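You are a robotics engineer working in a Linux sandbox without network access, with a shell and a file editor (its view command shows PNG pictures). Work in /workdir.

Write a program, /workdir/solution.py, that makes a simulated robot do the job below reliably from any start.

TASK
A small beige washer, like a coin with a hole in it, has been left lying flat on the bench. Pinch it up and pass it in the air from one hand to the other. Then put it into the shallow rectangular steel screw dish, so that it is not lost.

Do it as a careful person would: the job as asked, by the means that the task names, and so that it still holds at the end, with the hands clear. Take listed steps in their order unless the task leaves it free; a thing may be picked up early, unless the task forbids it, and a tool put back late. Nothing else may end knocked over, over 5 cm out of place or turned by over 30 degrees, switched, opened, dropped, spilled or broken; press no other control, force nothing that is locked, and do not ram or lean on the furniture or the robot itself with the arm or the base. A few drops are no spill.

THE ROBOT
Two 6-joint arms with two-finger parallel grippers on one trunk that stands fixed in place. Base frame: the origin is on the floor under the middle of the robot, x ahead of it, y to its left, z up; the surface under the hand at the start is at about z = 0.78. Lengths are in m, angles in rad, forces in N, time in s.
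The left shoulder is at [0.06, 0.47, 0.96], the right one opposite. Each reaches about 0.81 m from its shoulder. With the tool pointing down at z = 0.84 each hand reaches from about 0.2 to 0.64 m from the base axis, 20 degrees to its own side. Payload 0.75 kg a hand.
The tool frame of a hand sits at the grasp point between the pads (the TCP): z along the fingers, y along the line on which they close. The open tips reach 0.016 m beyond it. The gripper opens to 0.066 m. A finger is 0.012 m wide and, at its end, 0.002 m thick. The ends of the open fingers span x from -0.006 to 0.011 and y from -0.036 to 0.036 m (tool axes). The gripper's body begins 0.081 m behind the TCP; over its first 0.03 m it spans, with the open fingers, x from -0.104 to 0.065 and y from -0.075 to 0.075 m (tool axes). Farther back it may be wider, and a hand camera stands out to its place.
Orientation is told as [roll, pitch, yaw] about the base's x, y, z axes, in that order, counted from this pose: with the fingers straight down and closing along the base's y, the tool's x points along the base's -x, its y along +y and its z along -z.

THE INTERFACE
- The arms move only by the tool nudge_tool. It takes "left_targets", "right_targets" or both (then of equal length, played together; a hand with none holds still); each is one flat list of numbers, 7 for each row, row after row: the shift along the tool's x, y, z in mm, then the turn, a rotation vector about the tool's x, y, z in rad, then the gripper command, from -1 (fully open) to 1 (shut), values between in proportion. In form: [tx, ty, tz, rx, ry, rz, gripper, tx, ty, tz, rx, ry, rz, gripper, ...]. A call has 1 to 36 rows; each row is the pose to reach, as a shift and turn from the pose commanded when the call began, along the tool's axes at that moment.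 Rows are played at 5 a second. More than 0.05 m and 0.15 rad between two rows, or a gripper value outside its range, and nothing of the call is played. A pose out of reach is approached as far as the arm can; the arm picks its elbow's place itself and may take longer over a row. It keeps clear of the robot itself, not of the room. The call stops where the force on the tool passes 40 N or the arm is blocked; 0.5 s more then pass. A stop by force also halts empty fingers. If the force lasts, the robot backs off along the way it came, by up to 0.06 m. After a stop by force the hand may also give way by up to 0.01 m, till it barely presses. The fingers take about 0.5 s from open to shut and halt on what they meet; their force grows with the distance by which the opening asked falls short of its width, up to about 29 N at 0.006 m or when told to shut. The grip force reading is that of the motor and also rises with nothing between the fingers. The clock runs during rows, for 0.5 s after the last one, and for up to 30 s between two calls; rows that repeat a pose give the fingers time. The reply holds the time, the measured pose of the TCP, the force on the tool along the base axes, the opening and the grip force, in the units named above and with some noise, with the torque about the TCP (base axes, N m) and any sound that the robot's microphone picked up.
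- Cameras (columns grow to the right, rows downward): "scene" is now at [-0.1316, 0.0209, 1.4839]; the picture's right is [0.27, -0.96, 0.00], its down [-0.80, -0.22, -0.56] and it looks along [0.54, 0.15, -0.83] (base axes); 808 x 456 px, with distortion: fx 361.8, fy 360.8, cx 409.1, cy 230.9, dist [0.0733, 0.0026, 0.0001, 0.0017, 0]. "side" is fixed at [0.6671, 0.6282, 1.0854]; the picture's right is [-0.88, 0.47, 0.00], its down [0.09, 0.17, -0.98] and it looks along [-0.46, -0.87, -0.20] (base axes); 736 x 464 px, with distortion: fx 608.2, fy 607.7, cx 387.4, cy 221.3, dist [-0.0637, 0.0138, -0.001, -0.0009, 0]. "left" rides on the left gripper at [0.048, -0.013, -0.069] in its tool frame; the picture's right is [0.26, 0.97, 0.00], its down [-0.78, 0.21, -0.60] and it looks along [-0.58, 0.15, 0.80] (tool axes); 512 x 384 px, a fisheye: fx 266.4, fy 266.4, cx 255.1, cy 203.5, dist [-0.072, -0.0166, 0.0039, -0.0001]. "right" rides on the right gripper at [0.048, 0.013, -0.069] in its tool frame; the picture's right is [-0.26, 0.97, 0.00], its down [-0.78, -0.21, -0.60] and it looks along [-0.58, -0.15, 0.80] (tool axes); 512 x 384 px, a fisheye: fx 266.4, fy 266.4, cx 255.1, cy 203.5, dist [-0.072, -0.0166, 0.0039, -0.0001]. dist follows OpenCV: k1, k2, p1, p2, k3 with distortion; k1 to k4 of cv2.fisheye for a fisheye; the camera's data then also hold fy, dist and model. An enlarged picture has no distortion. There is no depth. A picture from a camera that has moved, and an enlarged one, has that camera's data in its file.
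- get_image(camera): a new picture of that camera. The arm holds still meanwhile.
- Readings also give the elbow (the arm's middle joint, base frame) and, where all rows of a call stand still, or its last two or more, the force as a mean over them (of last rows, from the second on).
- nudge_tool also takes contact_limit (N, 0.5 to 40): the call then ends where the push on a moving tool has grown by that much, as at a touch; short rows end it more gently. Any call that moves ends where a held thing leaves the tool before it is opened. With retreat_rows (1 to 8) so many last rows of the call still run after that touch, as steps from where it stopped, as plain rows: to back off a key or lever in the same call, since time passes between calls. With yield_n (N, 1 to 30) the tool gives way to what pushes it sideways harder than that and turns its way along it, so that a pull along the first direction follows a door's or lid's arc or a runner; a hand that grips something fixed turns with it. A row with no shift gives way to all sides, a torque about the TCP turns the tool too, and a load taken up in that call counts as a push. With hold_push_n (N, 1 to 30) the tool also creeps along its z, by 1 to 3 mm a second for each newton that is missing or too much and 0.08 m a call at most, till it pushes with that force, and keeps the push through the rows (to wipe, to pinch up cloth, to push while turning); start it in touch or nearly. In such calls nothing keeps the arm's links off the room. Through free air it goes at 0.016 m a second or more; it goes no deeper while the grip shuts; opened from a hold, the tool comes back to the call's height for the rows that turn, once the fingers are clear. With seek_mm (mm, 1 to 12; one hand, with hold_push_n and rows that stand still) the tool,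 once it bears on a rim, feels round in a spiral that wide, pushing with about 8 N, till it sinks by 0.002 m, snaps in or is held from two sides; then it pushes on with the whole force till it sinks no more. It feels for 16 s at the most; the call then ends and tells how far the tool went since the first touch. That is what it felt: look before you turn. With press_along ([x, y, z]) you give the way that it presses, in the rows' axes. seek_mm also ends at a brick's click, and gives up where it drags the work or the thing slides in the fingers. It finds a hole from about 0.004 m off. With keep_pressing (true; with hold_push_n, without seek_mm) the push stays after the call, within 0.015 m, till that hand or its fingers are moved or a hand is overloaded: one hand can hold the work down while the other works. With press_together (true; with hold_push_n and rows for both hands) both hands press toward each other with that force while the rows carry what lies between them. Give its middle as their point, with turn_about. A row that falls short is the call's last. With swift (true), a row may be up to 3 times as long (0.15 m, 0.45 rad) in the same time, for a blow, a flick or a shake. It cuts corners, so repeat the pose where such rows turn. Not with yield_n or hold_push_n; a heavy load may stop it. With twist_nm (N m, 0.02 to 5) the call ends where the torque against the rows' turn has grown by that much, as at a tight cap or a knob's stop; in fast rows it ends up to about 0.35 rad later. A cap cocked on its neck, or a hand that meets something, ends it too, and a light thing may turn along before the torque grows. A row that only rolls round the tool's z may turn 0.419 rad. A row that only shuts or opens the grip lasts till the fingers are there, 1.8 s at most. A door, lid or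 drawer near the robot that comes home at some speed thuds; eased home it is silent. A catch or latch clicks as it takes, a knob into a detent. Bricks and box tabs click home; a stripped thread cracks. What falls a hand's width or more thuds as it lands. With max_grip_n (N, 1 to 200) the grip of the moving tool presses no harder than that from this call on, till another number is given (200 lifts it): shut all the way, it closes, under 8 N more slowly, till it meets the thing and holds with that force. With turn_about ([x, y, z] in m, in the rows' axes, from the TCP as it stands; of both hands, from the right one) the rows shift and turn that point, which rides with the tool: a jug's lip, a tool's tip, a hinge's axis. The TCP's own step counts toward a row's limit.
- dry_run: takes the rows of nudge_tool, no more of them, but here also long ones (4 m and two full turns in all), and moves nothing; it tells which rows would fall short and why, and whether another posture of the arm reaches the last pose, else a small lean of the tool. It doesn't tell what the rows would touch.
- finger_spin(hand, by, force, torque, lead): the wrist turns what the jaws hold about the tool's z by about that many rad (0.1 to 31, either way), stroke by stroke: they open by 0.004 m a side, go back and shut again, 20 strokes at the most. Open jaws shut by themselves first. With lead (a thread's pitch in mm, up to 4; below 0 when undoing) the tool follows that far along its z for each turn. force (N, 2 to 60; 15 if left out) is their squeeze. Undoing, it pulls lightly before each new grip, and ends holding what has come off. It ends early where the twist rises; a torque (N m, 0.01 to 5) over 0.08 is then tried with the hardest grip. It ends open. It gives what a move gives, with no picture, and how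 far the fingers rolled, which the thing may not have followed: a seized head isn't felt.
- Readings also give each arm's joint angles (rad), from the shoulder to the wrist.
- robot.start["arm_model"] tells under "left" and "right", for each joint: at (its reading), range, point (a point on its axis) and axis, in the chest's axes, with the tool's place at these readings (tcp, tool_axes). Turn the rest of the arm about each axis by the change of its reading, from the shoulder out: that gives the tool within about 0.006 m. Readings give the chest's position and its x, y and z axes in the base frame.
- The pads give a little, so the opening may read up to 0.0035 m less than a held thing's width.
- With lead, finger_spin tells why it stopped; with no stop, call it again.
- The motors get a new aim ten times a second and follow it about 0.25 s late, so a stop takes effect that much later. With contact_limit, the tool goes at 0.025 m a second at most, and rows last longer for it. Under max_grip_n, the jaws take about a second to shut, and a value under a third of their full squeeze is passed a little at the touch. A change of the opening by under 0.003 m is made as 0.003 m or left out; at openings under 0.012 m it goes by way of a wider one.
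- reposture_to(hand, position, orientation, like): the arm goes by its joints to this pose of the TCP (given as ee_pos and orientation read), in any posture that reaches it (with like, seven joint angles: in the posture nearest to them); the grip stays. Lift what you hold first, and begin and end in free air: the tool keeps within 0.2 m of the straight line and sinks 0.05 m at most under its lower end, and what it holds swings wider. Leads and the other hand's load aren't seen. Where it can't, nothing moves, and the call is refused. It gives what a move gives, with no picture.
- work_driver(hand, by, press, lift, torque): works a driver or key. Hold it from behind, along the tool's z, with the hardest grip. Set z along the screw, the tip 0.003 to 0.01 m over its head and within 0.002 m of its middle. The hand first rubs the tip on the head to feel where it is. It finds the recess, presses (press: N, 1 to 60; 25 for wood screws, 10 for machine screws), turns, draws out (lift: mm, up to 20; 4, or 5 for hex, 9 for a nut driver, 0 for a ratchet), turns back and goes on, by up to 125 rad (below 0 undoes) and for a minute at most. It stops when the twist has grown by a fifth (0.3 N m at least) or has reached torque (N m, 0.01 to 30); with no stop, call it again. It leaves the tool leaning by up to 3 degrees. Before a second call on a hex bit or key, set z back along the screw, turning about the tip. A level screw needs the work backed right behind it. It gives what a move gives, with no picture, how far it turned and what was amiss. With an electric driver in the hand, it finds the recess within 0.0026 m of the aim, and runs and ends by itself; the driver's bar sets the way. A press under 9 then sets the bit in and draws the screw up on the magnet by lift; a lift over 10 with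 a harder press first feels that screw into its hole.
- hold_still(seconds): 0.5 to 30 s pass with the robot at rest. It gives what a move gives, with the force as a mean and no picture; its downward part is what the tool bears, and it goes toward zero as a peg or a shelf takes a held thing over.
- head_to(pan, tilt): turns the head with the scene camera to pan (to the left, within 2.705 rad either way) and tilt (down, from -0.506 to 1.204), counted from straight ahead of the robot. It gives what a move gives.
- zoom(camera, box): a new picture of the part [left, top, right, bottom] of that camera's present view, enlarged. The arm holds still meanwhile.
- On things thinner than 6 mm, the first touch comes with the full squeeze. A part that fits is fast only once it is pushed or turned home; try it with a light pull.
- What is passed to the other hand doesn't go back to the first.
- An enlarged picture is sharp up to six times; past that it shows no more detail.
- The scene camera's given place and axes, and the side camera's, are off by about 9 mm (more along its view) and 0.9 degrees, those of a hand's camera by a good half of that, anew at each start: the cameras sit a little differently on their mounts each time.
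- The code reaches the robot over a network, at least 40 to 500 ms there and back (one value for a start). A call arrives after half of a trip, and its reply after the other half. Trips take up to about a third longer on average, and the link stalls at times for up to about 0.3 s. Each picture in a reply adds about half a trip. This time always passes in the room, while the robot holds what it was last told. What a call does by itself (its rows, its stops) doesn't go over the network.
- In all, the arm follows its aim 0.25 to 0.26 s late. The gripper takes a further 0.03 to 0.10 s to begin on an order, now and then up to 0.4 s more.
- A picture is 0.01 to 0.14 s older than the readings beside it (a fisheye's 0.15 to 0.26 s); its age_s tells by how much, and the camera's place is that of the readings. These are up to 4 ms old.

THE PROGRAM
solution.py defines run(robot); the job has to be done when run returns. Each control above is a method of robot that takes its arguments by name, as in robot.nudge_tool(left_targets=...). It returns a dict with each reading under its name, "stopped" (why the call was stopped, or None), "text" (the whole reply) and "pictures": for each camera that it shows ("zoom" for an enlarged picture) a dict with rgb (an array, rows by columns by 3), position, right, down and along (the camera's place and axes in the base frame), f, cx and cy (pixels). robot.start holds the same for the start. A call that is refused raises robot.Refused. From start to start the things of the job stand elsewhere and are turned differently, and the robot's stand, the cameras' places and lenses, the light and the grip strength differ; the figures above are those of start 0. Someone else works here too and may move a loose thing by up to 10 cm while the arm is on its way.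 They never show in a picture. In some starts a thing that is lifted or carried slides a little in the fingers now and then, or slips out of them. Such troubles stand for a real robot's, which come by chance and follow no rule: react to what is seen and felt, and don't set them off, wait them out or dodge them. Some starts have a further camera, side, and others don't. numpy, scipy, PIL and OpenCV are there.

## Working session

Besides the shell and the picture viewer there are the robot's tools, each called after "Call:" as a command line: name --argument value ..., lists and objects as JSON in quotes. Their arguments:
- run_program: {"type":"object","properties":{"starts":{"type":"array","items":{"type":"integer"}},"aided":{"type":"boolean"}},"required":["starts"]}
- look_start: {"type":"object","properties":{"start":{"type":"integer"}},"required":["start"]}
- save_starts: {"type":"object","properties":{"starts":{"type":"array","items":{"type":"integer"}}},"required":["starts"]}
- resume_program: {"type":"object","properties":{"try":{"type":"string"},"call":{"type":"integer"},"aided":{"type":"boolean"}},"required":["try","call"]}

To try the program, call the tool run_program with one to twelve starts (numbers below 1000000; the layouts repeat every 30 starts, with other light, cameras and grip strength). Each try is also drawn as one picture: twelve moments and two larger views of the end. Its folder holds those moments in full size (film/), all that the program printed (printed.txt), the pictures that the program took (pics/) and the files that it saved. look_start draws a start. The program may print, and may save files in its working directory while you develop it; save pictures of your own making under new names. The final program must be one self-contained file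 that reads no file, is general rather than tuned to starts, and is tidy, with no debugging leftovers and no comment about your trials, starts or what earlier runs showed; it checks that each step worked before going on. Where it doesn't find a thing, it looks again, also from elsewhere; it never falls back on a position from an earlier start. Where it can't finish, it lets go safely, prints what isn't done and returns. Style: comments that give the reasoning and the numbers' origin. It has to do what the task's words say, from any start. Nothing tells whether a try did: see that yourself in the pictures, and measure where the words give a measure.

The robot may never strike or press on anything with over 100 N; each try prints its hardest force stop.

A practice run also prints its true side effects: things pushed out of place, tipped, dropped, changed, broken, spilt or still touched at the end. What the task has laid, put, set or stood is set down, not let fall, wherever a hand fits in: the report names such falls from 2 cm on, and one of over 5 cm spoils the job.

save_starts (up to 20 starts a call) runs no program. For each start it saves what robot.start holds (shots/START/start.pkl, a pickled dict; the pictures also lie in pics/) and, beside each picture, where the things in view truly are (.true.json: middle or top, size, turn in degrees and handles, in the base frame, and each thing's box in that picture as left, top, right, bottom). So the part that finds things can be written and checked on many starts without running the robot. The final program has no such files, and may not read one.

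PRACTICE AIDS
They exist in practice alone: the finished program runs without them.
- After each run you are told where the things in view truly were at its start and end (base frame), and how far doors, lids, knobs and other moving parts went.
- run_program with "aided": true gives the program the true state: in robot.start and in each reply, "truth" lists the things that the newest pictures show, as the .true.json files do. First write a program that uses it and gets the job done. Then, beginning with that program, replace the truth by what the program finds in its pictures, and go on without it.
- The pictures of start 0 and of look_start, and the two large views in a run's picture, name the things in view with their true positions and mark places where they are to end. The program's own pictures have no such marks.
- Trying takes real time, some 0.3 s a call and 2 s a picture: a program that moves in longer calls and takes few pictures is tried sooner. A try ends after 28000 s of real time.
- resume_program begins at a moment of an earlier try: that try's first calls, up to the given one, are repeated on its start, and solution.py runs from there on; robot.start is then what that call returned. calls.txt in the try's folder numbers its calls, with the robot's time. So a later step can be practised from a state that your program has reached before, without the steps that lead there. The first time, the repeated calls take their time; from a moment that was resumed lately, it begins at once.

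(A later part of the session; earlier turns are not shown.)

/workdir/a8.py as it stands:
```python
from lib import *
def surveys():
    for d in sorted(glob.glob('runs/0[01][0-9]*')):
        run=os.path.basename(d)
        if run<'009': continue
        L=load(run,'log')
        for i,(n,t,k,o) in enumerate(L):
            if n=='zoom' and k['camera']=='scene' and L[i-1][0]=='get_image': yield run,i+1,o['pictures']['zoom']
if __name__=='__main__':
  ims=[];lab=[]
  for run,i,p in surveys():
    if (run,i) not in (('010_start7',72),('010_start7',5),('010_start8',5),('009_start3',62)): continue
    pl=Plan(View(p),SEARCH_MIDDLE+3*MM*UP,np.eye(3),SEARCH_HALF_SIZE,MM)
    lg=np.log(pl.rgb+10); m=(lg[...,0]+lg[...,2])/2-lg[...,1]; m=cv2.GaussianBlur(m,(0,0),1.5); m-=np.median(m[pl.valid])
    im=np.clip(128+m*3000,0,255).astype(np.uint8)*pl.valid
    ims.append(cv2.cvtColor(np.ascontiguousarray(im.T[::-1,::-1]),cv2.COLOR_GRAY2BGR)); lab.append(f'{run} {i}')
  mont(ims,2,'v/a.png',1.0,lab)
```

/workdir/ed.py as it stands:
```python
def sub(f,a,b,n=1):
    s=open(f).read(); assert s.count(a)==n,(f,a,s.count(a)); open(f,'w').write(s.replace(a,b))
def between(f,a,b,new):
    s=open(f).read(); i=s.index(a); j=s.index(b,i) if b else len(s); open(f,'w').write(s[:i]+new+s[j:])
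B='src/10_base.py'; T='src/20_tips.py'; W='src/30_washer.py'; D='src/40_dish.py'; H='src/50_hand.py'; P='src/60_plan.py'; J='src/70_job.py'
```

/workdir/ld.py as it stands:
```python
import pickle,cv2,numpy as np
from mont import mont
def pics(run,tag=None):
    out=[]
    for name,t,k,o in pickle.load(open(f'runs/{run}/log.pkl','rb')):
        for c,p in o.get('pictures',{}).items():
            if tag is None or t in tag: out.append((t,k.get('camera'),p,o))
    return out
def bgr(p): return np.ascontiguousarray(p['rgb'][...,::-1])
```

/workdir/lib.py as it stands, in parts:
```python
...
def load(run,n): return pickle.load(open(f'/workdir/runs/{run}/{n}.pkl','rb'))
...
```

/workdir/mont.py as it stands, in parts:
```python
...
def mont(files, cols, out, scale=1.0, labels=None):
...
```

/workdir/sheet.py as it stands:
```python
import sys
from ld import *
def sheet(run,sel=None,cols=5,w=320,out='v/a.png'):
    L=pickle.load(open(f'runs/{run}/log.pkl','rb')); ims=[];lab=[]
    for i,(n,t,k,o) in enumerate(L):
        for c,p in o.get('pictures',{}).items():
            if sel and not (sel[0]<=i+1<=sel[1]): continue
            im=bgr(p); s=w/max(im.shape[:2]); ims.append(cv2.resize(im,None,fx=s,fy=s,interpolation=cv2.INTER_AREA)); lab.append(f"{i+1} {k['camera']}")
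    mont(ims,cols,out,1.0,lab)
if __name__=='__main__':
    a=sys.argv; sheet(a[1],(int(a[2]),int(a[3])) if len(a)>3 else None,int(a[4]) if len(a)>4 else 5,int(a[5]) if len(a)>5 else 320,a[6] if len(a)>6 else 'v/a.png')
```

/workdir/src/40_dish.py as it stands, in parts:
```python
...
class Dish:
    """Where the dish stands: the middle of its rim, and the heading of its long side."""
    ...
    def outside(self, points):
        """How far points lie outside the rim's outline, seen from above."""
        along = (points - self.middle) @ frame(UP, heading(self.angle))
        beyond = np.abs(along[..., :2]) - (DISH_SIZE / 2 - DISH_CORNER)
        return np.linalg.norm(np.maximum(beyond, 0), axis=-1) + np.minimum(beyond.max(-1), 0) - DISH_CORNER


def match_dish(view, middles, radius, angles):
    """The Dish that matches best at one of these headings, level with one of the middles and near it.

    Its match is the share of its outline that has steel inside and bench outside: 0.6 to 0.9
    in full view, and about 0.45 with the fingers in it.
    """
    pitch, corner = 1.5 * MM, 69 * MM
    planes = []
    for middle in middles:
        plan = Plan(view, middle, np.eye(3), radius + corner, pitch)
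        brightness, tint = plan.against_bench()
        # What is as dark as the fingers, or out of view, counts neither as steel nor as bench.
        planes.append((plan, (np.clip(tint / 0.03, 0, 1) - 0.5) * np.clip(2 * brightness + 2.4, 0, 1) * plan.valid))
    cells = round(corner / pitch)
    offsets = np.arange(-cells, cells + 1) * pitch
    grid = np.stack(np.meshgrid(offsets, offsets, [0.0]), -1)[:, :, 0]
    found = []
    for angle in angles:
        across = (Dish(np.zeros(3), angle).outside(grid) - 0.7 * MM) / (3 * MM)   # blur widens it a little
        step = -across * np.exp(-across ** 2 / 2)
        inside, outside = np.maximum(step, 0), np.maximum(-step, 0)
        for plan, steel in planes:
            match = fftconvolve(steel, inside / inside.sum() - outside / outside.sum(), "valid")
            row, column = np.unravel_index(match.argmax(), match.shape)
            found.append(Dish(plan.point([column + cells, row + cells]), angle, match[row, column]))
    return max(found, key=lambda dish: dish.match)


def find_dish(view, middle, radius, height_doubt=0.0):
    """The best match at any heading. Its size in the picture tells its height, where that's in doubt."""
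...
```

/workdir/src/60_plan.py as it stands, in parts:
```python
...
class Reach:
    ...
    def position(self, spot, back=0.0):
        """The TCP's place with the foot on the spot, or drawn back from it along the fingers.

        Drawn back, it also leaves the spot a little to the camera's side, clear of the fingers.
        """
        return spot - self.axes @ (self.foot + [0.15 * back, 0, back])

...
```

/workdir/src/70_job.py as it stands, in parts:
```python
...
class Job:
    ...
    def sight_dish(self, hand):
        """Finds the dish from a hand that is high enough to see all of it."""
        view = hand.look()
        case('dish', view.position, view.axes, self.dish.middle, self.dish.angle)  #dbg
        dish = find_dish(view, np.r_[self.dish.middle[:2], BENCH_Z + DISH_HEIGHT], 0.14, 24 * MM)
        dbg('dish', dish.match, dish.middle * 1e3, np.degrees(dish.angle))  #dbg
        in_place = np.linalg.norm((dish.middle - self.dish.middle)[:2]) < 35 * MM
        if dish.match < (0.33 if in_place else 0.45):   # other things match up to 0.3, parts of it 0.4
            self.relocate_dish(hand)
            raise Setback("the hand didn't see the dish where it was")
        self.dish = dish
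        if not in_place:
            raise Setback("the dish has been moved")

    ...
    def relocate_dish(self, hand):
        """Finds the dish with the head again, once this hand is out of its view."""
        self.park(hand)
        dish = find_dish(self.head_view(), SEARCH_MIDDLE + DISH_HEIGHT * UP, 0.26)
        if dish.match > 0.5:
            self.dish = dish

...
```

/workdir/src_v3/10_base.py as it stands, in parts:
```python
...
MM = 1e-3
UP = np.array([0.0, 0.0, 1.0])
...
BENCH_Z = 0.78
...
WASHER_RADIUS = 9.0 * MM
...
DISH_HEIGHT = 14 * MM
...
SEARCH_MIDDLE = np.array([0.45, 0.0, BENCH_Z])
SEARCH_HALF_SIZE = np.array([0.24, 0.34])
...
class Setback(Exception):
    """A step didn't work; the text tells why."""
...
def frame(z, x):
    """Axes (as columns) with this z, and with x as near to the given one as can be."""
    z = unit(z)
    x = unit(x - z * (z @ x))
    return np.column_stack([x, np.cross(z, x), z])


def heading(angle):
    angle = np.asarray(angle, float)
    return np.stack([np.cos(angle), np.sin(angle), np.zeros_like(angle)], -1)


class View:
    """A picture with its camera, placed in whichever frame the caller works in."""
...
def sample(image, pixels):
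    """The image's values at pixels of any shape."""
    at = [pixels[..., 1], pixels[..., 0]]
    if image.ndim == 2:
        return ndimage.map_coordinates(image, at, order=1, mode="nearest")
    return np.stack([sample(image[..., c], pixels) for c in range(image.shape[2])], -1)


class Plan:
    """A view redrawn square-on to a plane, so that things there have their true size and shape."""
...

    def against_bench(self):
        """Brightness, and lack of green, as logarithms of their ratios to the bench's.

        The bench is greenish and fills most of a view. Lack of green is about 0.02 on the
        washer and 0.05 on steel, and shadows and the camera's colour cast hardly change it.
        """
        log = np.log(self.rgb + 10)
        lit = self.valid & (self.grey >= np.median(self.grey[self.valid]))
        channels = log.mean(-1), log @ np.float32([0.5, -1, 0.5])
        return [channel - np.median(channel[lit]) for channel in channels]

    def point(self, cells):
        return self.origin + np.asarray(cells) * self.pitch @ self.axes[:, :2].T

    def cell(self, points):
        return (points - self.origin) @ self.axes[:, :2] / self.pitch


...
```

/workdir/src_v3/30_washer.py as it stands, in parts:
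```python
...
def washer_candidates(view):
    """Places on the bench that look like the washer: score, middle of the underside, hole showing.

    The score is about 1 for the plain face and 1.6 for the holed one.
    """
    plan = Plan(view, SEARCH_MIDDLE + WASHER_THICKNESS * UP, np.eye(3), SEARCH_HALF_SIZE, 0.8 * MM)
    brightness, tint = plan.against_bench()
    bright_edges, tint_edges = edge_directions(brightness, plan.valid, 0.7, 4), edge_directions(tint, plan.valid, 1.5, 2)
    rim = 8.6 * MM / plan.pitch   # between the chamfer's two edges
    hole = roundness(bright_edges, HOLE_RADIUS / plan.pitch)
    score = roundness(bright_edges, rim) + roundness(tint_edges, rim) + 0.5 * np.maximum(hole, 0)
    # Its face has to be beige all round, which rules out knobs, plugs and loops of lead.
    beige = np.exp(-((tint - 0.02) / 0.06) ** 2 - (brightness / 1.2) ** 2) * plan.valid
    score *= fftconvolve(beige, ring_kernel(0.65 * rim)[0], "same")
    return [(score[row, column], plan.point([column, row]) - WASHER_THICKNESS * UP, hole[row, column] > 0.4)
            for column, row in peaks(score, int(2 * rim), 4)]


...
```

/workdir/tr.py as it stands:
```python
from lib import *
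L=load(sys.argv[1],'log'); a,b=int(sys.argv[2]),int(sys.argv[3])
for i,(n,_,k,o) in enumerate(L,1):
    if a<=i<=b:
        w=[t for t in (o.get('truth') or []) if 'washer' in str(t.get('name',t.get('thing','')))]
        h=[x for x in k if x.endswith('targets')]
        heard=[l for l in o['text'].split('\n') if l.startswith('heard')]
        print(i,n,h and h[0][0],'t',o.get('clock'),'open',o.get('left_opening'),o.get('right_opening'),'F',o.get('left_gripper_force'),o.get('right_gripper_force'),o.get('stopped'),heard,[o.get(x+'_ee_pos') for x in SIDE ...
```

```bash
cd /workdir; cp -r src src_v4; python3 - <<'E'
from ed import *
between(B,'    def against_bench(self):','    def point(self, cells):','''    def against_bench(self):
        """Brightness, lack of green, and blue over red, as logarithms of their ratios to the bench's.

        The bench is olive and fills most of a view. Shadows and the camera's colour cast
        hardly change the last two.
        """
        log = np.log(self.rgb + 10)
        lit = self.valid & (self.grey >= np.median(self.grey[self.valid]))
        channels = log.mean(-1), log @ np.float32([0.5, -1, 0.5]), log[..., 2] - log[..., 0]
        return [channel - np.median(channel[lit]) for channel in channels]

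''')
sub(W,'brightness, tint = plan.against_bench()','brightness, tint, _ = plan.against_bench()')
sub(W,'# Its face has to be beige all round, which rules out knobs, plugs and loops of lead.','# Its face has to be beige (a tint of 0.02) all round, which rules out knobs, plugs and loops of lead.')
between(D,'def match_dish(','    cells = round(corner','''def steel_in(plan):
    """+0.5 where a plan shows bare steel, -0.5 where it shows the bench or something coloured.

    What is as dark as the fingers, or out of view, counts as neither.
    """
    brightness, tint, blue = plan.against_bench()
    tint, blue = tint / 0.042, blue / 0.14   # each is now 1 on the dish, as measured, and 0 on the bench
    steel = np.clip(tint + blue - 0.3, 0, 1) * (tint - blue < 1.2)   # red lacks green too
    return (steel - 0.5) * np.clip(2 * brightness + 2.4, 0, 1) * plan.valid


def match_dish(view, middles, radius, angles):
    """The Dish that matches best at one of these headings, level with one of the middles and near it.

    Its match is the share of its outline that has steel inside and none outside: 0.6 to 0.9 in
    full view and less with the fingers in it. Two of its sides, or a grey box's corner, give 0.45.
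    """
    pitch, corner = 1.5 * MM, 69 * MM
    plans = [Plan(view, middle, np.eye(3), radius + corner, pitch) for middle in middles]
    planes = [(plan, steel_in(plan)) for plan in plans]
''')
sub(J,'''        in_place = np.linalg.norm((dish.middle - self.dish.middle)[:2]) < 35 * MM
        if dish.match < (0.33 if in_place else 0.45):   # other things match up to 0.3, parts of it 0.4
            self.relocate_dish(hand)
            raise Setback("the hand didn't see the dish where it was")
        self.dish = dish
        if not in_place:
''','''        if dish.match < 0.47:
            self.relocate_dish(hand)
            raise Setback("the hand didn't see the dish where it was")
        shift, self.dish = np.linalg.norm((dish.middle - self.dish.middle)[:2]), dish
        if shift > 35 * MM:   # more than the head's estimate may be out
''')
sub(J,'if dish.match > 0.5:','if dish.match > 0.55:')
E
cat > t_col6.py <<'E'
from lib import *
D=pickle.load(open('dishes.pkl','rb')); seen=set(); R={}
for run,n,k,pic,pos,ax,m,ang,match,a in D:
    v=View(pic,pos,ax)
    if k=='survey':
        if run in seen: continue
        seen.add(run); d=find_dish(v,SEARCH_MIDDLE+DISH_HEIGHT*UP,0.26)
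    elif k=='dish': d=find_dish(v,np.r_[a[2][:2],BENCH_Z+DISH_HEIGHT],0.14,24*MM)
    else: continue
    R.setdefault(k,[]).append((d.match,run,n,(d.middle-m)*1e3,d.middle*1e3))
for k,r in R.items():
    print(k); 
    for x in sorted(r,key=lambda x:x[0])[:6]: print('  ',x)
    print(' shifts',[ (x[1],x[3]) for x in r if np.abs(x[3]).max()>4])
E
python3 t_col6.py; ./brief.sh 017_start31; grep -E "dish|down" runs/017_start31/dbg.txt | cut -c1-200
```

```text
dish
   (np.float64(0.2930801506314389), '017_start32', 67, array([ -31.19, -121.13,  -24.  ]), array([614.  ,  42.91, 762.  ]))
   (np.float64(0.3325507984046018), '017_start32', 61, array([ 71.58, -85.85,  36.  ]), array([710.71,  82.49, 798.  ]))
   (np.float64(0.562153258132136), '009_start3', 54, array([0., 0., 0.]), array([488.17,  -6.51, 798.  ]))
   (np.float64(0.619463044248121), '010_start7', 61, array([ 1.25, -1.12, -2.  ]), array([493.25,  -2.62, 792.  ]))
   (np.float64(0.6227894464684016), '009_start3', 48, array([-0.06,  0.  ,  0.  ]), array([488.06,  -8.68, 798.  ]))
   (np.float64(0.6312406245272201), '009_start3', 50, array([0., 0., 0.]), array([489.02,  -7.03, 798.  ]))
 shifts [('014_start4', array([-3.  , -2.54,  6.  ])), ('017_start32', array([ 71.58, -85.85,  36.  ])), ('017_start32', array([ -31.19, -121.13,  -24.  ]))]
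survey
   (np.float64(0.5977829193504902), '016_start21', 5, array([-1.,  0.,  0.]), array([492.,   6., 794.]))
   (np.float64(0.6301228332999532), '017_start39', 5, array([-1., -0.,  0.]), array([481.5, -10.5, 794. ]))
   (np.float64(0.6729373939546804), '017_start38', 5, array([ 0.5, -0.5,  0. ]), array([483. ,  64.5, 794. ]))
   (np.float64(0.6777375408764782), '011_start2', 5, array([-1.,  0.,  0.]), array([492.,   9., 794.]))
   (np.float64(0.7009312491577875), '010_start2', 5, array([-1.,  0.,  0.]), array([492.,   9., 794.]))
   (np.float64(0.7126073859502562), '017_start32', 5, array([-1., -0.,  0.]), array([523.5,  -6. , 794. ]))
 shifts []
== runs/017_start31
5:S1.76/0.55 0.78 25:L[0.1 0.1 0.8] 5 46:M[ 1.1 -0.6 0.7] D0.62 d0.36 d0.34 down-22 d0.43
[58] dish 0.6185 [496.5   0.  794. ] 81
[61] dish2 0.365 [-6. -3.  0.] 0.366 [-6. -3.  0.]
[68] dish2 0.3367 [-1.5 -3.   0. ] 0.2757 [ 24.  -85.5   0. ]
[68] down at [12.82  2.93 -1.  ] -22.48
[71] dish2 0.4286 [3. 9. 0.] 0.4505 [ 3. 12.  0.]
[72] in dish (array([15.13 , -3.593,  2.015]), -19.545147071037952)
```

```bash
cd /workdir; sed -n 1,200p runs/017_start43/dbg.txt | grep -v -E "fit|guess" | awk -F'[][]' '$2>=24 && $2<=58' | cut -c1-250; python3 tr.py 017_start43 38 50 | cut -c1-220; python3 sheet.py 017_start43 28 60 4 380
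```

```text
[24]   move left err mrad [-0.    15.939  0.    -0.    -0.    -0.   ] tip [  1.002   2.142 -11.503] F [4.7, -8.6, -7.0]
[24]   travel left [5.2, 5.3, 5.4, 5.6, 5.7] ends 5.243 0 [ 0.771 -0.339  1.787 -0.052  1.691  0.776]
[25]   move left err mrad [ -2.572 -26.706   3.967   6.526  -1.746  -5.912] tip [-3.19   2.063  5.469] F [8.6, -9.7, 4.4]
[28] survey [(1.4503346953042138, array([ 0.402, -0.094,  0.78 ]), True), (0.48550438386026457, array([0.548, 0.114, 0.78 ]), False), (0.4843101775008942, array([0.512, 0.043, 0.78 ]), False)] 0.8104 [426.   55.5 794. ] 91
[28] plans [(10.222296603425644, 'left', array([285., -40.])), (12.10443518935624, 'right', array([315., -40.]))]
[29]   travel left [0.0, 0.1, 0.2, 0.3, 0.5] ends 0 0 [ 0.914  0.568  1.472  0.537  0.504 -0.791]
[30]   move left err mrad [  0.922 -11.36   18.28   -4.827  -3.737   1.512] tip [-2.349  3.444 -0.193] F [-8.3, 13.1, 3.2]
[31]    seen (array([ 13.459,  13.865, 128.403]), array([-36.216,   2.644, -44.319]), array([13.555, -2.025,  1.439])) (60, 78)
[32]   move left err mrad [ 2.529  2.435 -3.743 -1.071  1.973 -0.742] tip [-1.166 -1.318 -0.328] F [-13.0, 14.9, 4.3]
[33]    seen (array([12.957,  1.506, 66.901]), array([-36.928,   0.195, -43.808]), array([ 0.112, -0.722,  1.606])) (72, 107)
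[34]   move left err mrad [ 2.393  4.35  -6.063 -3.821  3.075 10.02 ] tip [-1.072 -1.232 -0.999] F [-13.0, 17.7, 5.0]
[35]    seen (array([25.834, -1.541, 26.44 ]), array([-38.26 ,   0.618, -42.645]), array([-0.565,  0.109, -0.542])) (72, 104)
[36]   move left err mrad [ 0.    -0.    -0.     7.257 -0.    -0.   ] tip [ 3.298 -5.479 22.644] F [-10.4, 11.7, 3.3]
[37]   move left err mrad [-0.    -0.     0.    -4.836 -2.787  0.   ] tip [ 3.916 -3.939 21.687] F [-2.1, 1.3, 2.2]
[38]   move left err mrad [-0.    -0.    -0.     2.966  0.    -0.   ] tip [ 2.352 -4.152 20.971] F [4.6, -3.8, 2.2]
[39]   move left err mrad [  0.    -11.645   0.     -0.      0.      0.   ] tip [ 0.631 -1.206  7.173] F [-10.0, 12.1, 8.8]
[40]    seen (array([ 5.299,  0.693, 13.985]), array([-36.312,   0.28 , -44.319]), array([ 0.192, -0.125, -0.225])) (72, 94)
[40] landed miss [-0.67 -0.68 -0.05] roll 0.2803 z 0.7825 lean -40
[45]   move left err mrad [-0.     8.888  0.    -0.     0.     0.   ] tip [ 1.513  2.538 -6.442] F [16.0, -18.9, -7.0]
[45] lifted 0.0164
[46]    held (array([ 3.179, -0.068, -2.789]), array([-36.454,  -0.853, -44.195]), array([ 0.38 , -0.068, -0.774])) (71, 81)
[46]    meeting (2.214509093804827, 0.27, 0.28, 0.16000000000000006, 1)
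[46]   righting left 6 [0.86 0.   1.57 0.16 1.5  2.86]
[46]   travel left [0.6, 1.3, 1.5, 1.7, 1.9] ends 0.6145 0 [0.864 0.004 1.57  0.165 1.502 2.863]
[47] STOP stopped in row 4 (left hand): the held thing left the tool; the commanded pose is now the measured one [ 0.05  0.83 -0.46  0.37 -0.9  -3.44]
[47] SETBACK the left arm didn't finish its move (stopped in row 4 (left hand): the held thing left the tool; the commanded pose is now the measured one)
[48] retake left True [ 0.23 58.59  0.17 -6.99  2.98  5.  ]
[49] retake right True [ 0.63 25.37  0.12 -1.11 -0.2   0.  ]
[49]   travel left [0.0, 0.1, 0.3, 0.4, 0.5] ends 0 0 [ 0.71  -0.353  1.798  0.026  1.671  0.742]
[50]   move left err mrad [ 7.237 -2.829 -7.232  7.457  9.729  4.537] tip [-3.178 -1.782  2.916] F [7.6, -8.0, 4.6]
[53] survey [(1.114331553679296, array([ 0.425, -0.14 ,  0.78 ]), True), (0.47958935773308464, array([0.548, 0.114, 0.78 ]), False), (0.47014036995823816, array([ 0.619, -0.046,  0.78 ]), False)] 0.8016 [426.   55.5 794. ] 91
[53] plans [(75.25271151606135, 'left', array([285., -40.])), (35.67861160957127, 'right', array([60.,  5.]))]
[54]   travel right [12.0, 10.5, 10.6, 10.7, 10.9] ends 0 10.4 [ 0.762  0.71   1.012 -0.025  1.504 -0.284]
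[54] SETBACK there is no clear way for the right arm
[57] survey [(0.940201861210149, array([ 0.425, -0.14 ,  0.78 ]), True), (0.5146394538548404, array([0.548, 0.114, 0.78 ]), False), (0.46513669056912244, array([0.512, 0.045, 0.78 ]), False)] 0.8059 [426.   55.5 794. ] 91
[57] plans [(77.67389802807665, 'left', array([300., -40.])), (36.18167674936654, 'right', array([45.,  0.]))]
[58]   travel right [12.0, 12.1, 12.2, 12.3, 12.5] ends 0 11.98 [ 0.737  0.603  1.195 -0.     1.345 -0.05 ]
[58] SETBACK there is no clear way for the right arm
38 nudge_tool l t 85.3 open 0.0309 0.0309 F 0.0 0.0 None [] [[0.4207, -0.0942, 0.8206], [0.2467, -0.3049, 1.1035]] []
39 nudge_tool l t 87.4 open 0.0312 0.0309 F 1.0 0.1 None [] [[0.418, -0.0901, 0.7997], [0.2467, -0.3049, 1.1036]] []
40 zoom [] t None open None None F None None None [] [None, None] []
41 nudge_tool l t 89.4 open 0.0283 0.0309 F 0.5 0.0 None [] [[0.4178, -0.0906, 0.7999], [0.2467, -0.3049, 1.1036]] []
42 nudge_tool l t 90.7 open 0.0229 0.0309 F 1.7 0.1 None [] [[0.4164, -0.0912, 0.7997], [0.2466, -0.3049, 1.1036]] []
43 nudge_tool l t 92.2 open 0.0185 0.0309 F 1.8 0.1 None [] [[0.4156, -0.0915, 0.7998], [0.2466, -0.305, 1.1037]] []
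44 nudge_tool l t 93.7 open 0.0164 0.0309 F 32.7 0.1 None [] [[0.4155, -0.0918, 0.7999], [0.2466, -0.305, 1.1037]] []
45 nudge_tool l t 96.4 open 0.0164 0.0309 F 32.9 0.1 None [] [[0.4247, -0.0995, 0.8605], [0.2466, -0.305, 1.1037]] []
46 zoom [] t None open None None F None None None [] [None, None] []
47 nudge_tool l t 103.5 open 0.0 0.0309 F 22.8 0.0 stopped in row 4 (left hand): the held thing left the tool; the commanded pose is now the measured one [] [[0.416, -0.0901, 0.8739], [0.2465, -0.305, 1.1037]] []
48 reposture_to [] t 104.5 open 0.0 0.0309 F 22.5 0.0 None [] [[0.4159, -0.0895, 0.8741], [0.2465, -0.305, 1.1036]] []
49 reposture_to [] t 105.5 open 0.0 0.0309 F 23.0 0.0 None [] [[0.4156, -0.09, 0.8775], [0.2427, -0.3084, 1.1121]] []
50 nudge_tool l t 109.8 open 0.0 0.0309 F 23.1 0.0 None [] [[0.2469, 0.2983, 1.1029], [0.2419, -0.3088, 1.1125]] []
```

View /workdir/v/a.png

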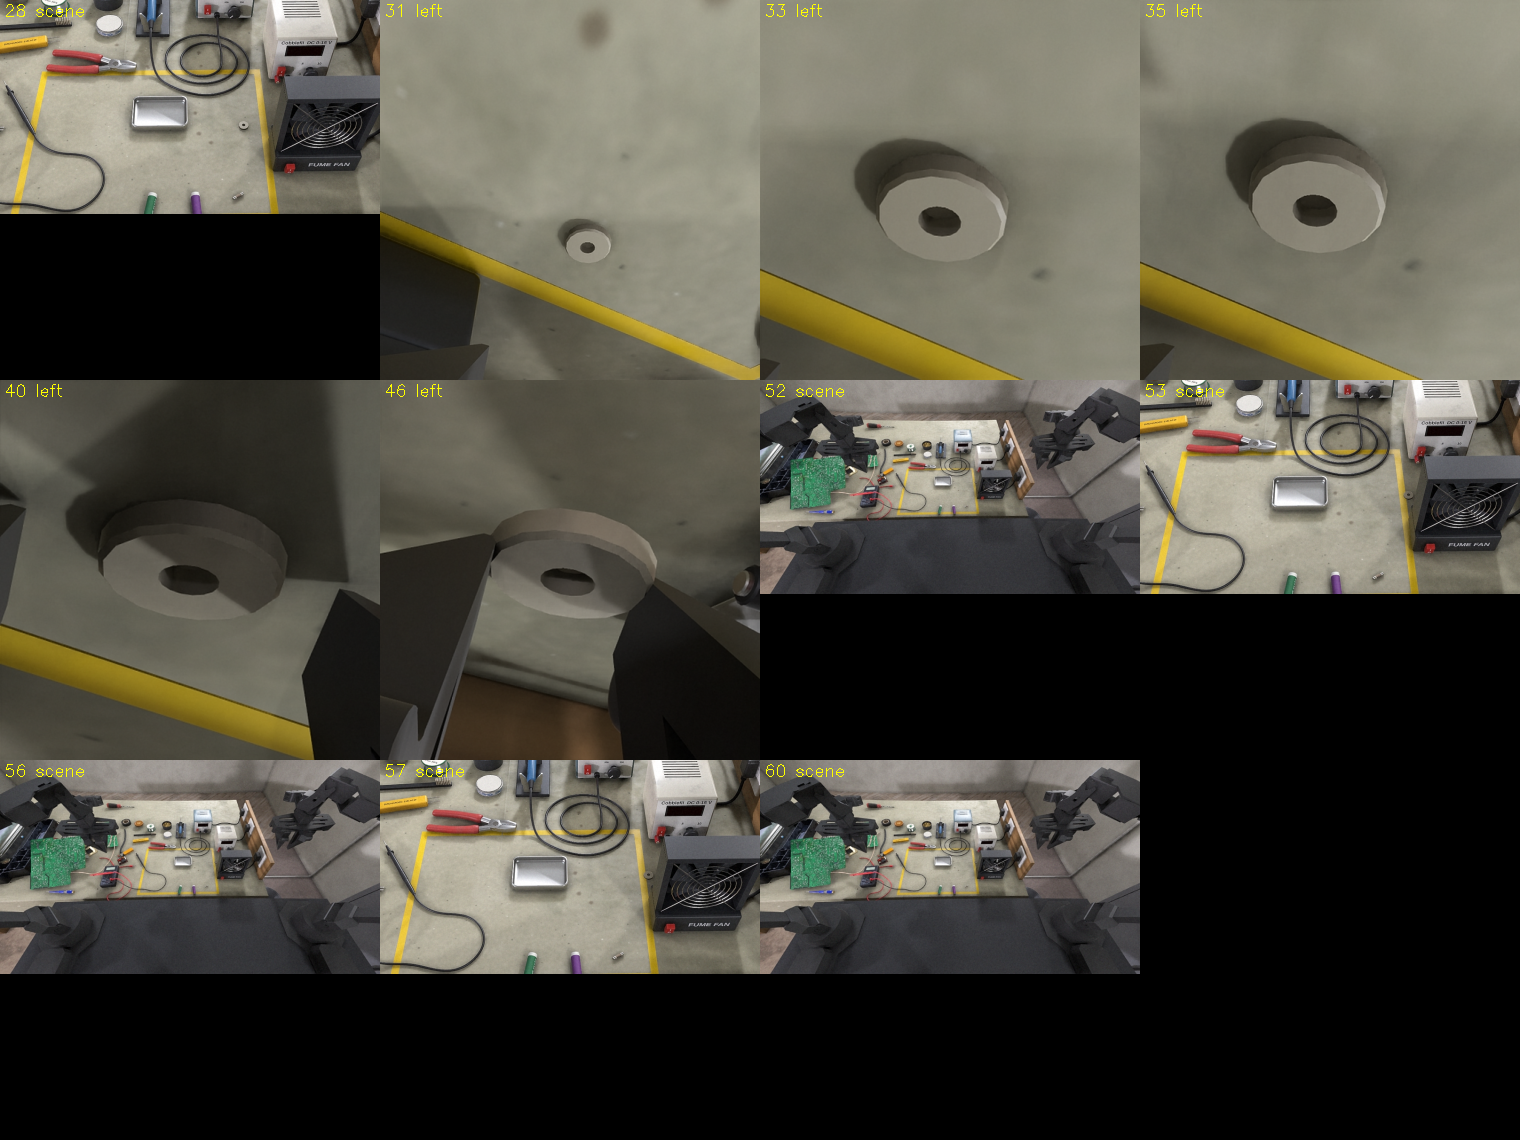

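```bash
cd /workdir; for f in runs/*/dbg.txt; do if grep -q "held thing left" $f; then echo == $f; grep -E "plans|landed|lifted|held \(|STOP" $f | cut -c1-190 | head -8; fi; done; echo; grep -h "landed miss" runs/01[2-7]*/dbg.txt | awk '{print $NF}' | sort -n | uniq -c | tr '\n' ';'; cat t_plan.py t_surv.py
```

```text
== runs/011_start8/dbg.txt
[5] plans [(4.838582822598383, 'left', array([0., 0.])), (3.236990595984406, 'right', array([ 60., -25.]))]
[29] landed miss [0.09 1.68 0.11] roll 1.066 z 0.7809 lean -25
[31] lifted 0.0163
== runs/015_start5/dbg.txt
[5] plans [(8.85426945007894, 'left', array([300., -40.])), (1.8638460644967987, 'right', array([60.,  0.]))]
[28] landed miss [0.07 0.42 1.12] roll -0.2005 z 0.7795 lean 0
[33] lifted 0.0163
[34]    held (array([ 0.224,  0.067, -3.902]), array([  0.413,  -0.343, -57.293]), array([-0.048,  0.067,  0.215])) (63, 103)
[36] STOP stopped in row 9 (right hand): the held thing left the tool; the commanded pose is now the measured one [-0.21  0.23 -0.69 -1.94  0.24 -1.19]
[42] plans [(1.1454942525634633, 'left', array([300., -10.])), (0.6043470918791015, 'right', array([60., -5.]))]
[53] landed miss [-0.99 -0.72  0.95] roll -0.1044 z 0.7777 lean -5
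[58] lifted 0.0163
== runs/016_start18/dbg.txt
[5] plans [(0.6484341759226233, 'left', array([315., -10.])), (8.479516444154534, 'right', array([ 60., -35.]))]
[27] landed miss [-1.85 -0.5   0.71] roll -0.1831 z 0.7807 lean -10
[32] lifted 0.0165
[33]    held (array([-0.423, -0.062, -3.134]), array([ -9.522,   0.004, -56.499]), array([ 0.04 , -0.062, -0.305])) (72, 88)
[35] STOP stopped in row 10 (left hand): the held thing left the tool; the commanded pose is now the measured one [ 0.16  0.26 -0.83 -1.31 -0.2  -0.87]
[41] plans [(0.3442353144121584, 'left', array([330.,   0.])), (7.037814127488836, 'right', array([ 45., -30.]))]
[50] landed miss [-0.44 -0.11  0.84] roll 0.4259 z 0.7815 lean 0
[55] lifted 0.0165
== runs/017_start43/dbg.txt
[5] plans [(6.275793900570688, 'left', array([135.,  20.])), (6.57277426882948, 'right', array([60., 10.]))]
[28] plans [(10.222296603425644, 'left', array([285., -40.])), (12.10443518935624, 'right', array([315., -40.]))]
[40] landed miss [-0.67 -0.68 -0.05] roll 0.2803 z 0.7825 lean -40
[45] lifted 0.0164
[46]    held (array([ 3.179, -0.068, -2.789]), array([-36.454,  -0.853, -44.195]), array([ 0.38 , -0.068, -0.774])) (71, 81)
[47] STOP stopped in row 4 (left hand): the held thing left the tool; the commanded pose is now the measured one [ 0.05  0.83 -0.46  0.37 -0.9  -3.44]
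[53] plans [(75.25271151606135, 'left', array([285., -40.])), (35.67861160957127, 'right', array([60.,  5.]))]
[57] plans [(77.67389802807665, 'left', array([300., -40.])), (36.18167674936654, 'right', array([45.,  0.]))]

      1 -40;      3 -35;      1 -25;      5 -15;     10 -10;      3 -5;      9 0;      2 5;      3 10;      1 15;      1 20;from a8 import *
class R: pass
VERB[0]=False
for run,i,p in surveys():
    if i>8 or run<'010': continue
    r=R(); r.start=load(run,'start'); J=Job(r); v=View(p)
    d=find_dish(v,SEARCH_MIDDLE+DISH_HEIGHT*UP,0.26); C=washer_candidates(v); ob=Obstacles(v,d,C[0][1])
    for g in (0,1):
        t=time.time(); q,ax=choose_meeting(J.hands[g],J.hands[1-g],np.array([1,0,11.])*MM,np.array([0,0,-1.]),ob)
        print(run,J.hands[g].name,np.array(DEBUG['meeting']),q,'%.1fs'%(time.time()-t))
    for h in J.hands:
        t=time.time(); c,re=choose_reach(h,d.floor,ob); print('   dish',h.name,'%.1f'%c,np.degrees([re.yaw,re.lean]),re.posture(h,d.floor),'%.1fs'%(time.time()-t))
from a8 import *
from xlib import truth
ims=[];lab=[]
for run,i,p in surveys():
    if len(sys.argv)>1 and run<sys.argv[1]: continue
    t=time.time(); v=View(p)
    d=find_dish(v,SEARCH_MIDDLE+DISH_HEIGHT*UP,0.26); C=washer_candidates(v)
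    print(run,i,'dish %.2f'%d.match,d.middle[:2]*1e3,np.degrees(d.angle).round(),'|',*['%.2f %s %d'%(c[0],c[1][:2]*1e3,c[2]) for c in C[:3]],'%.1fs'%(time.time()-t))
    if i<8:
        ob=Obstacles(v,d,C[0][1]); im=ob.plan.rgb[...,::-1].astype(np.uint8).copy()
        im[ob.masks[0]]=(0,255,0); im[ob.masks[1]]=(0,0,255); im[~ob.plan.valid]//=3
        ims.append(np.ascontiguousarray(im.transpose(1,0,2)[::-1,::-1])); lab.append(run)
mont(ims,4,'v/a.png',1.0,lab)
```

```bash
cd /workdir; python3 - <<'E'
from ed import *
between(D,'class Obstacles:','ZZZZ','''class Obstacles:
    """What stands on the bench, as the head sees it: low things, and tall ones."""

    LOW, TALL = 16 * MM, 180 * MM   # batteries, leads, pliers and the dish; the fume fan
    LAYER = 10 * MM

    def __init__(self, view, dish=None, washer=None):
        self.plan = plan = Plan(view, SEARCH_MIDDLE, np.eye(3), SEARCH_HALF_SIZE, 2 * MM)
        points = plan.point(np.moveaxis(np.indices(plan.valid.shape)[::-1], 0, -1))
        thing = self.things_in(plan)
        rim = np.zeros_like(thing)
        if washer is not None:
            thing &= np.linalg.norm((points - washer)[..., :2], axis=-1) > WASHER_RADIUS + 1.5 * MM
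        if dish is not None:
            thing &= dish.outside(points) > 12 * MM
            rim = np.abs(dish.outside(points) + 2 * MM) < 2 * MM
        # One picture tells no height, so whatever is over 4 cm across counts as tall: at each
        # place, as high as the head's rays still meet its image on their way to the bench.
        layers = [ndimage.binary_opening(ndimage.binary_closing(np.pad(thing, 3, "edge"), iterations=3)[3:-3, 3:-3], np.ones((20, 20)))]
        image = (layers[0] | ~plan.valid).astype(float)
        for height in np.arange(self.LAYER, self.TALL + MM, self.LAYER):
            rays = points + height * UP - view.position
            ends = view.position + rays * (BENCH_Z - view.position[2]) / rays[..., 2:]
            layers.append(layers[-1] & (sample(image, plan.cell(ends)) > 0))
        self.masks = thing | rim, np.array(layers)  #dbg
        self.low = self.distances(thing | rim, plan.pitch)
        self.tall = self.distances(np.array(layers), (self.LAYER, plan.pitch, plan.pitch))

    @staticmethod
    def things_in(plan):
        """Where a plan shows something other than the bare bench."""
        log = np.log(plan.rgb + 10)
        log -= np.median(log[plan.valid], 0)
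        brightness = log.mean(-1)
        tint = log - brightness[..., None]
        # Shadows and stains stay within these bounds, and the yellow tape lies flat.
        thing = (np.abs(brightness) > 0.6) | (np.linalg.norm(tint, axis=-1) > 0.13) | (steel_in(plan) > 0.3)
        thing &= ~((tint[..., 2] < -0.12) & (np.abs(tint[..., 0] - tint[..., 1]) < -0.7 * tint[..., 2]))
        # The dark strip before the bench's front edge lies below the top.
        front = int(np.median(ndimage.binary_opening(~thing & plan.valid, iterations=3).argmax(1)))
        thing[:, :front + 4] = False
        return thing & plan.valid

    @staticmethod
    def distances(solid, pitch):
        return ndimage.distance_transform_edt(~solid, pitch) if solid.any() else np.ones(solid.shape)

    def gaps(self, points):
        """Each point's distance from the low things and from the tall ones."""
        cells, height = self.plan.cell(points), points[..., 2] - BENCH_Z
        tall = ndimage.map_coordinates(self.tall, [height / self.LAYER, cells[..., 1], cells[..., 0]], order=1, mode="nearest")
        return [np.hypot(gap, np.maximum(height - top, 0))
                for gap, top in ((sample(self.low, cells), self.LOW), (tall, self.TALL))]
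''') if False else None
E
cat ed.py
```

```text
def sub(f,a,b,n=1):
    s=open(f).read(); assert s.count(a)==n,(f,a,s.count(a)); open(f,'w').write(s.replace(a,b))
def between(f,a,b,new):
    s=open(f).read(); i=s.index(a); j=s.index(b,i) if b else len(s); open(f,'w').write(s[:i]+new+s[j:])
B='src/10_base.py'; T='src/20_tips.py'; W='src/30_washer.py'; D='src/40_dish.py'; H='src/50_hand.py'; P='src/60_plan.py'; J='src/70_job.py'
```

```bash
cd /workdir; python3 - <<'E'
from ed import *
between(D,'class Obstacles:',None,'''def things_in(plan):
    """Where a plan shows something other than the bare bench."""
    log = np.log(plan.rgb + 10)
    log -= np.median(log[plan.valid], 0)
    brightness = log.mean(-1)
    tint = log - brightness[..., None]
    # Shadows and stains stay within these bounds, and the yellow tape lies flat.
    thing = (np.abs(brightness) > 0.6) | (np.linalg.norm(tint, axis=-1) > 0.13) | (steel_in(plan) > 0.4)
    thing &= ~((tint[..., 2] < -0.12) & (np.abs(tint[..., 0] - tint[..., 1]) < -0.7 * tint[..., 2]))
    # The dark strip before the bench's front edge lies below the top.
    front = int(np.median(ndimage.binary_opening(~thing & plan.valid, iterations=3).argmax(1)))
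    thing[:, :front + 4] = False
    return thing & plan.valid


class Obstacles:
    """What stands on the bench, as the head sees it: low things, and tall ones."""

    LOW, TALL = 16 * MM, 180 * MM   # batteries, leads, pliers and the dish; the fume fan
    LAYER = 10 * MM

    def __init__(self, view, dish=None, washer=None):
        self.plan = plan = Plan(view, SEARCH_MIDDLE, np.eye(3), SEARCH_HALF_SIZE, 2 * MM)
        points = plan.point(np.moveaxis(np.indices(plan.valid.shape)[::-1], 0, -1))
        thing = things_in(plan)
        rim = np.zeros_like(thing)
        if washer is not None:
            thing &= np.linalg.norm((points - washer)[..., :2], axis=-1) > WASHER_RADIUS + 1.5 * MM
        if dish is not None:
            thing &= dish.outside(points) > 12 * MM
            rim = np.abs(dish.outside(points) + 2 * MM) < 2 * MM
        # One picture tells no height, so whatever is over 4 cm across counts as tall: at each
        # place as tall as it can be for the head's rays through it to end in its image.
        closed = cv2.morphologyEx(thing.astype(np.uint8), cv2.MORPH_CLOSE, np.ones((3, 3)))
        layers = [ndimage.binary_opening(closed, np.ones((20, 20)))]
        image = np.float32(layers[0] | ~plan.valid)
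        for height in np.arange(self.LAYER, self.TALL + MM, self.LAYER):
            rays = points + height * UP - view.position
            ends = view.position + rays * (BENCH_Z - view.position[2]) / rays[..., 2:]
            layers.append(layers[-1] & (sample(image, plan.cell(ends)) > 0))
        self.masks = thing | rim, np.array(layers)  #dbg
        self.low, self.tall = (
            ndimage.distance_transform_edt(~solid, steps) if solid.any() else np.ones(solid.shape)
            for solid, steps in ((thing | rim, plan.pitch), (np.array(layers), (self.LAYER, plan.pitch, plan.pitch))))

    def gaps(self, points):
        """Each point's distance from the low things and from the tall ones."""
        cells, height = self.plan.cell(points), points[..., 2] - BENCH_Z
        tall = ndimage.map_coordinates(self.tall, [height / self.LAYER, cells[..., 1], cells[..., 0]], order=1, mode="nearest")
        return [np.hypot(gap, np.maximum(height - top, 0))
                for gap, top in ((sample(self.low, cells), self.LOW), (tall, self.TALL))]
''')
E
cat > t_obs.py <<'E'
from lib import *
import json
D=pickle.load(open('dishes.pkl','rb')); seen=set(); ims=[];lab=[]
for run,n,k,pic,pos,ax,m,ang,match,a in D:
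    if k!='survey' or run in seen: continue
    seen.add(run)
    if not eval(sys.argv[1]): continue
    v=View(pic); t=time.time(); ob=Obstacles(v,Dish(m,ang),washer_candidates(v)[0][1]); 
    im=ob.plan.rgb[...,::-1].astype(np.uint8).copy(); h=ob.masks[1].sum(0)
    im[ob.masks[0]]=(0,255,0); im[h>0]=cv2.applyColorMap((h*13).astype(np.uint8),cv2.COLORMAP_JET)[h>0]; im[~ob.plan.valid]//=3
    th={t['name']:t for t in json.load(open(f'shots/{int(run.split("start")[1])%30}/pics/000_scene.true.json'))['things']}
    if 'fume fan' in th and 'screw dish' in th:
        off=m[:2]-th['screw dish']['top'][:2]
        for nm in th:
            if nm in('fume fan',) or 'supply' in nm and 'size' in th[nm] and th[nm]['size'][2]>0.05:
                f=th[nm]; c=np.r_[np.array(f['centre'][:2])+off,BENCH_Z]; A=frame(UP,heading(np.radians(f['yaw'])))
                P_=ob.plan.cell(c+(np.array([[1,1,0],[1,-1,0],[-1,-1,0],[-1,1,0]])*np.array(f['size'])/2)@A.T)
                cv2.polylines(im,[np.round(P_).astype(np.int32)],True,(255,255,255),1)
    ims.append(np.ascontiguousarray(im.transpose(1,0,2)[::-1,::-1])); lab.append(run)
print(time.time()-t)
mont(ims,4,'v/a.png',1.1,lab)
E
python3 t_obs.py "run>='016'"
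```

```text
Traceback (most recent call last):
  File "/workdir/t_obs.py", line 13, in <module>
    off=m[:2]-th['screw dish']['top'][:2]
              ~~~~~~~~~~~~~~~~^^^^^^^
KeyError: 'top'
```

View /workdir/v/a.png

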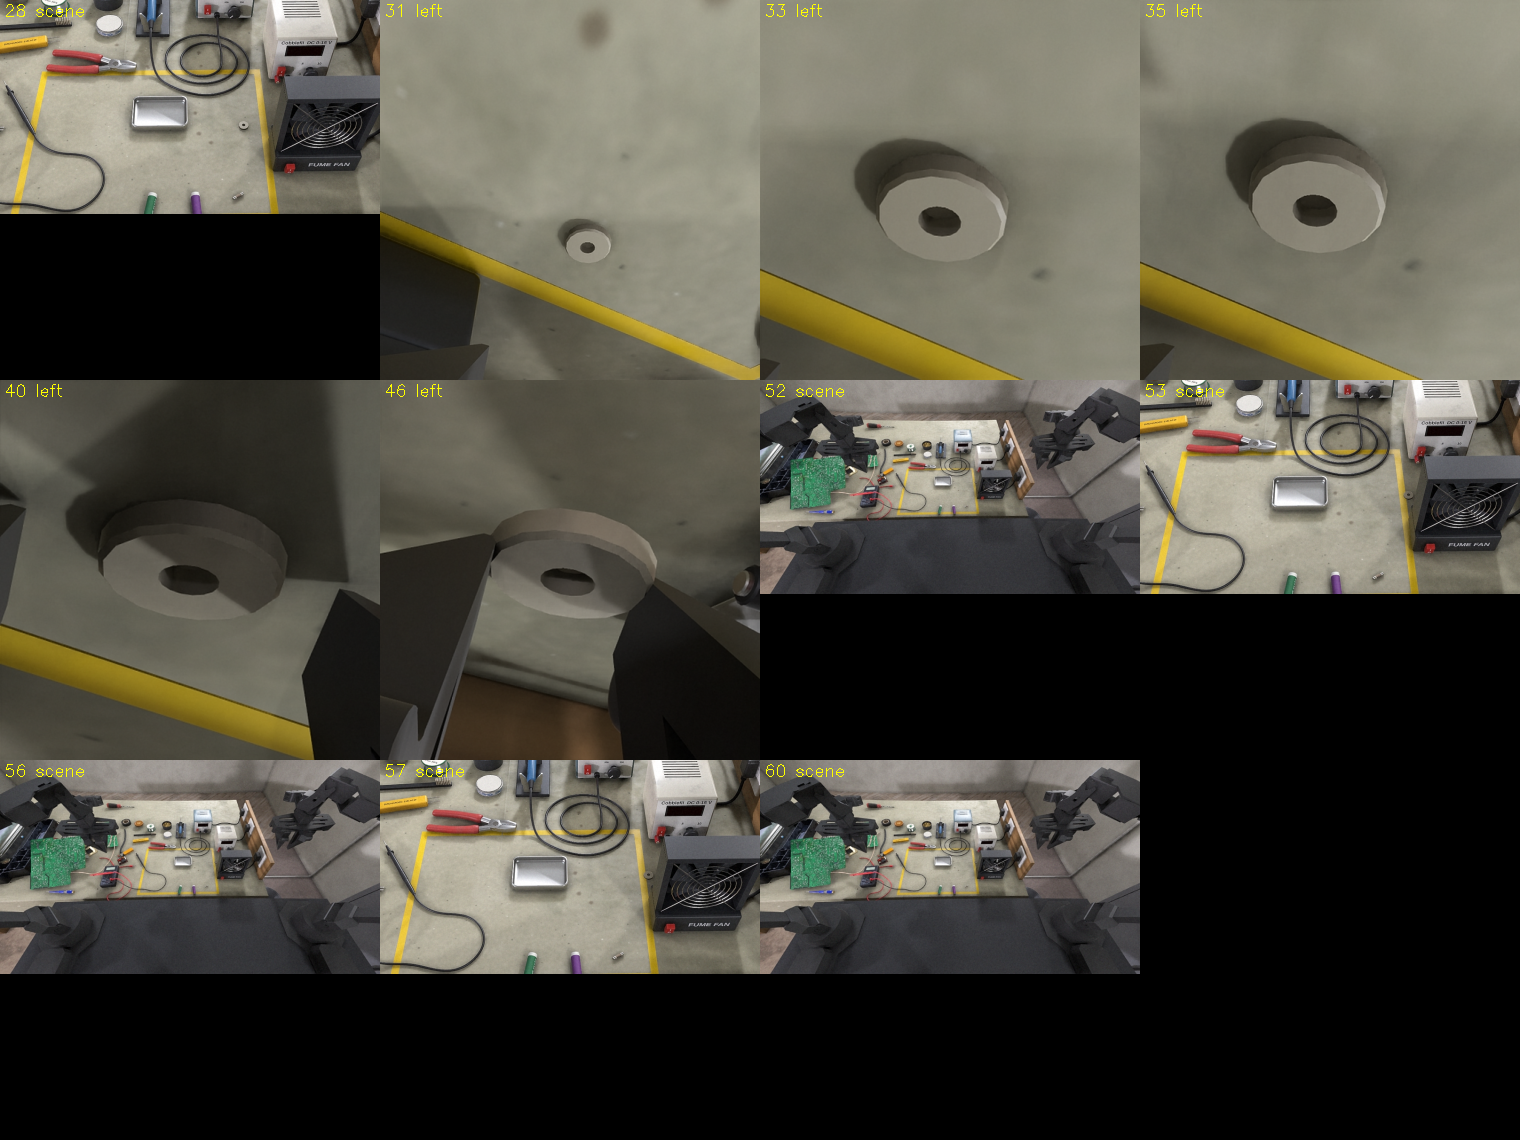

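```bash
cd /workdir; python3 - <<'E'
import json
for s in (2,13,18):
    for t in json.load(open(f'shots/{s}/pics/000_scene.true.json'))['things']:
        if s==13 or 'dish' in t['name']: print(s,{k:v for k,v in t.items() if k in('name','centre','top','size','yaw')})
E
sed -i "s/th\['screw dish'\]\['top'\]\[:2\]/(th['screw dish'].get('top') or th['screw dish']['centre'])[:2]/" t_obs.py; python3 t_obs.py "run>='017' or run=='016_start18' or run=='016_start21'"
```

```text
2 {'name': 'screw dish', 'top': [0.49, 0.0, 0.783], 'size': [0.084, 0.056], 'yaw': -90.0}
2 {'name': 'screw dish', 'centre': [0.49, 0.0, 0.787], 'size': [0.1, 0.07, 0.014], 'yaw': -90.0}
13 {'name': 'washer', 'centre': [0.347, -0.089, 0.781], 'size': [0.018, 0.018, 0.003], 'yaw': -65.0}
13 {'name': 'screw dish', 'top': [0.44, 0.05, 0.783], 'size': [0.084, 0.056], 'yaw': -90.0}
13 {'name': 'fan rotor', 'centre': [0.347, -0.21, 0.885]}
13 {'name': 'fume fan', 'centre': [0.35, -0.21, 0.867], 'size': [0.14, 0.07, 0.175], 'yaw': -90.0}
13 {'name': 'fume fan switch', 'centre': [0.309, -0.165, 0.802]}
13 {'name': 'battery', 'centre': [0.25, 0.062, 0.787], 'size': [0.05, 0.014, 0.014], 'yaw': -10.0}
13 {'name': 'black test lead', 'centre': [0.299, 0.239, 0.789]}
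13 {'name': 'scorched fuse', 'centre': [0.271, -0.08, 0.783], 'size': [0.02, 0.005, 0.005], 'yaw': -60.0}
13 {'name': 'screw dish', 'centre': [0.44, 0.05, 0.787], 'size': [0.1, 0.07, 0.014], 'yaw': -90.0}
13 {'name': 'battery', 'centre': [0.25, -0.012, 0.787], 'size': [0.05, 0.014, 0.014], 'yaw': 5.0}
13 {'name': 'fume fan plug', 'centre': [0.39, -0.353, 0.88], 'size': [0.036, 0.04, 0.043], 'yaw': 180.0}
13 {'name': 'black test probe', 'centre': [0.461, 0.31, 0.785], 'size': [0.15, 0.012, 0.012], 'yaw': -148.0}
13 {'name': 'pliers', 'centre': [0.557, 0.185, 0.788], 'size': [0.173, 0.04, 0.016], 'yaw': -98.0}
13 {'name': 'fork terminal', 'centre': [0.41, 0.342, 0.785], 'size': [0.032, 0.008, 0.01], 'yaw': -90.0}
13 {'name': 'red test lead', 'centre': [0.267, 0.369, 0.793]}
13 {'name': 'bench power supply switch', 'centre': [0.514, -0.174, 0.814]}
18 {'name': 'screw dish', 'top': [0.49, -0.05, 0.783], 'size': [0.084, 0.056], 'yaw': -90.0}
18 {'name': 'screw dish', 'centre': [0.49, -0.05, 0.787], 'size': [0.1, 0.07, 0.014], 'yaw': -90.0}
0.8334975242614746
```

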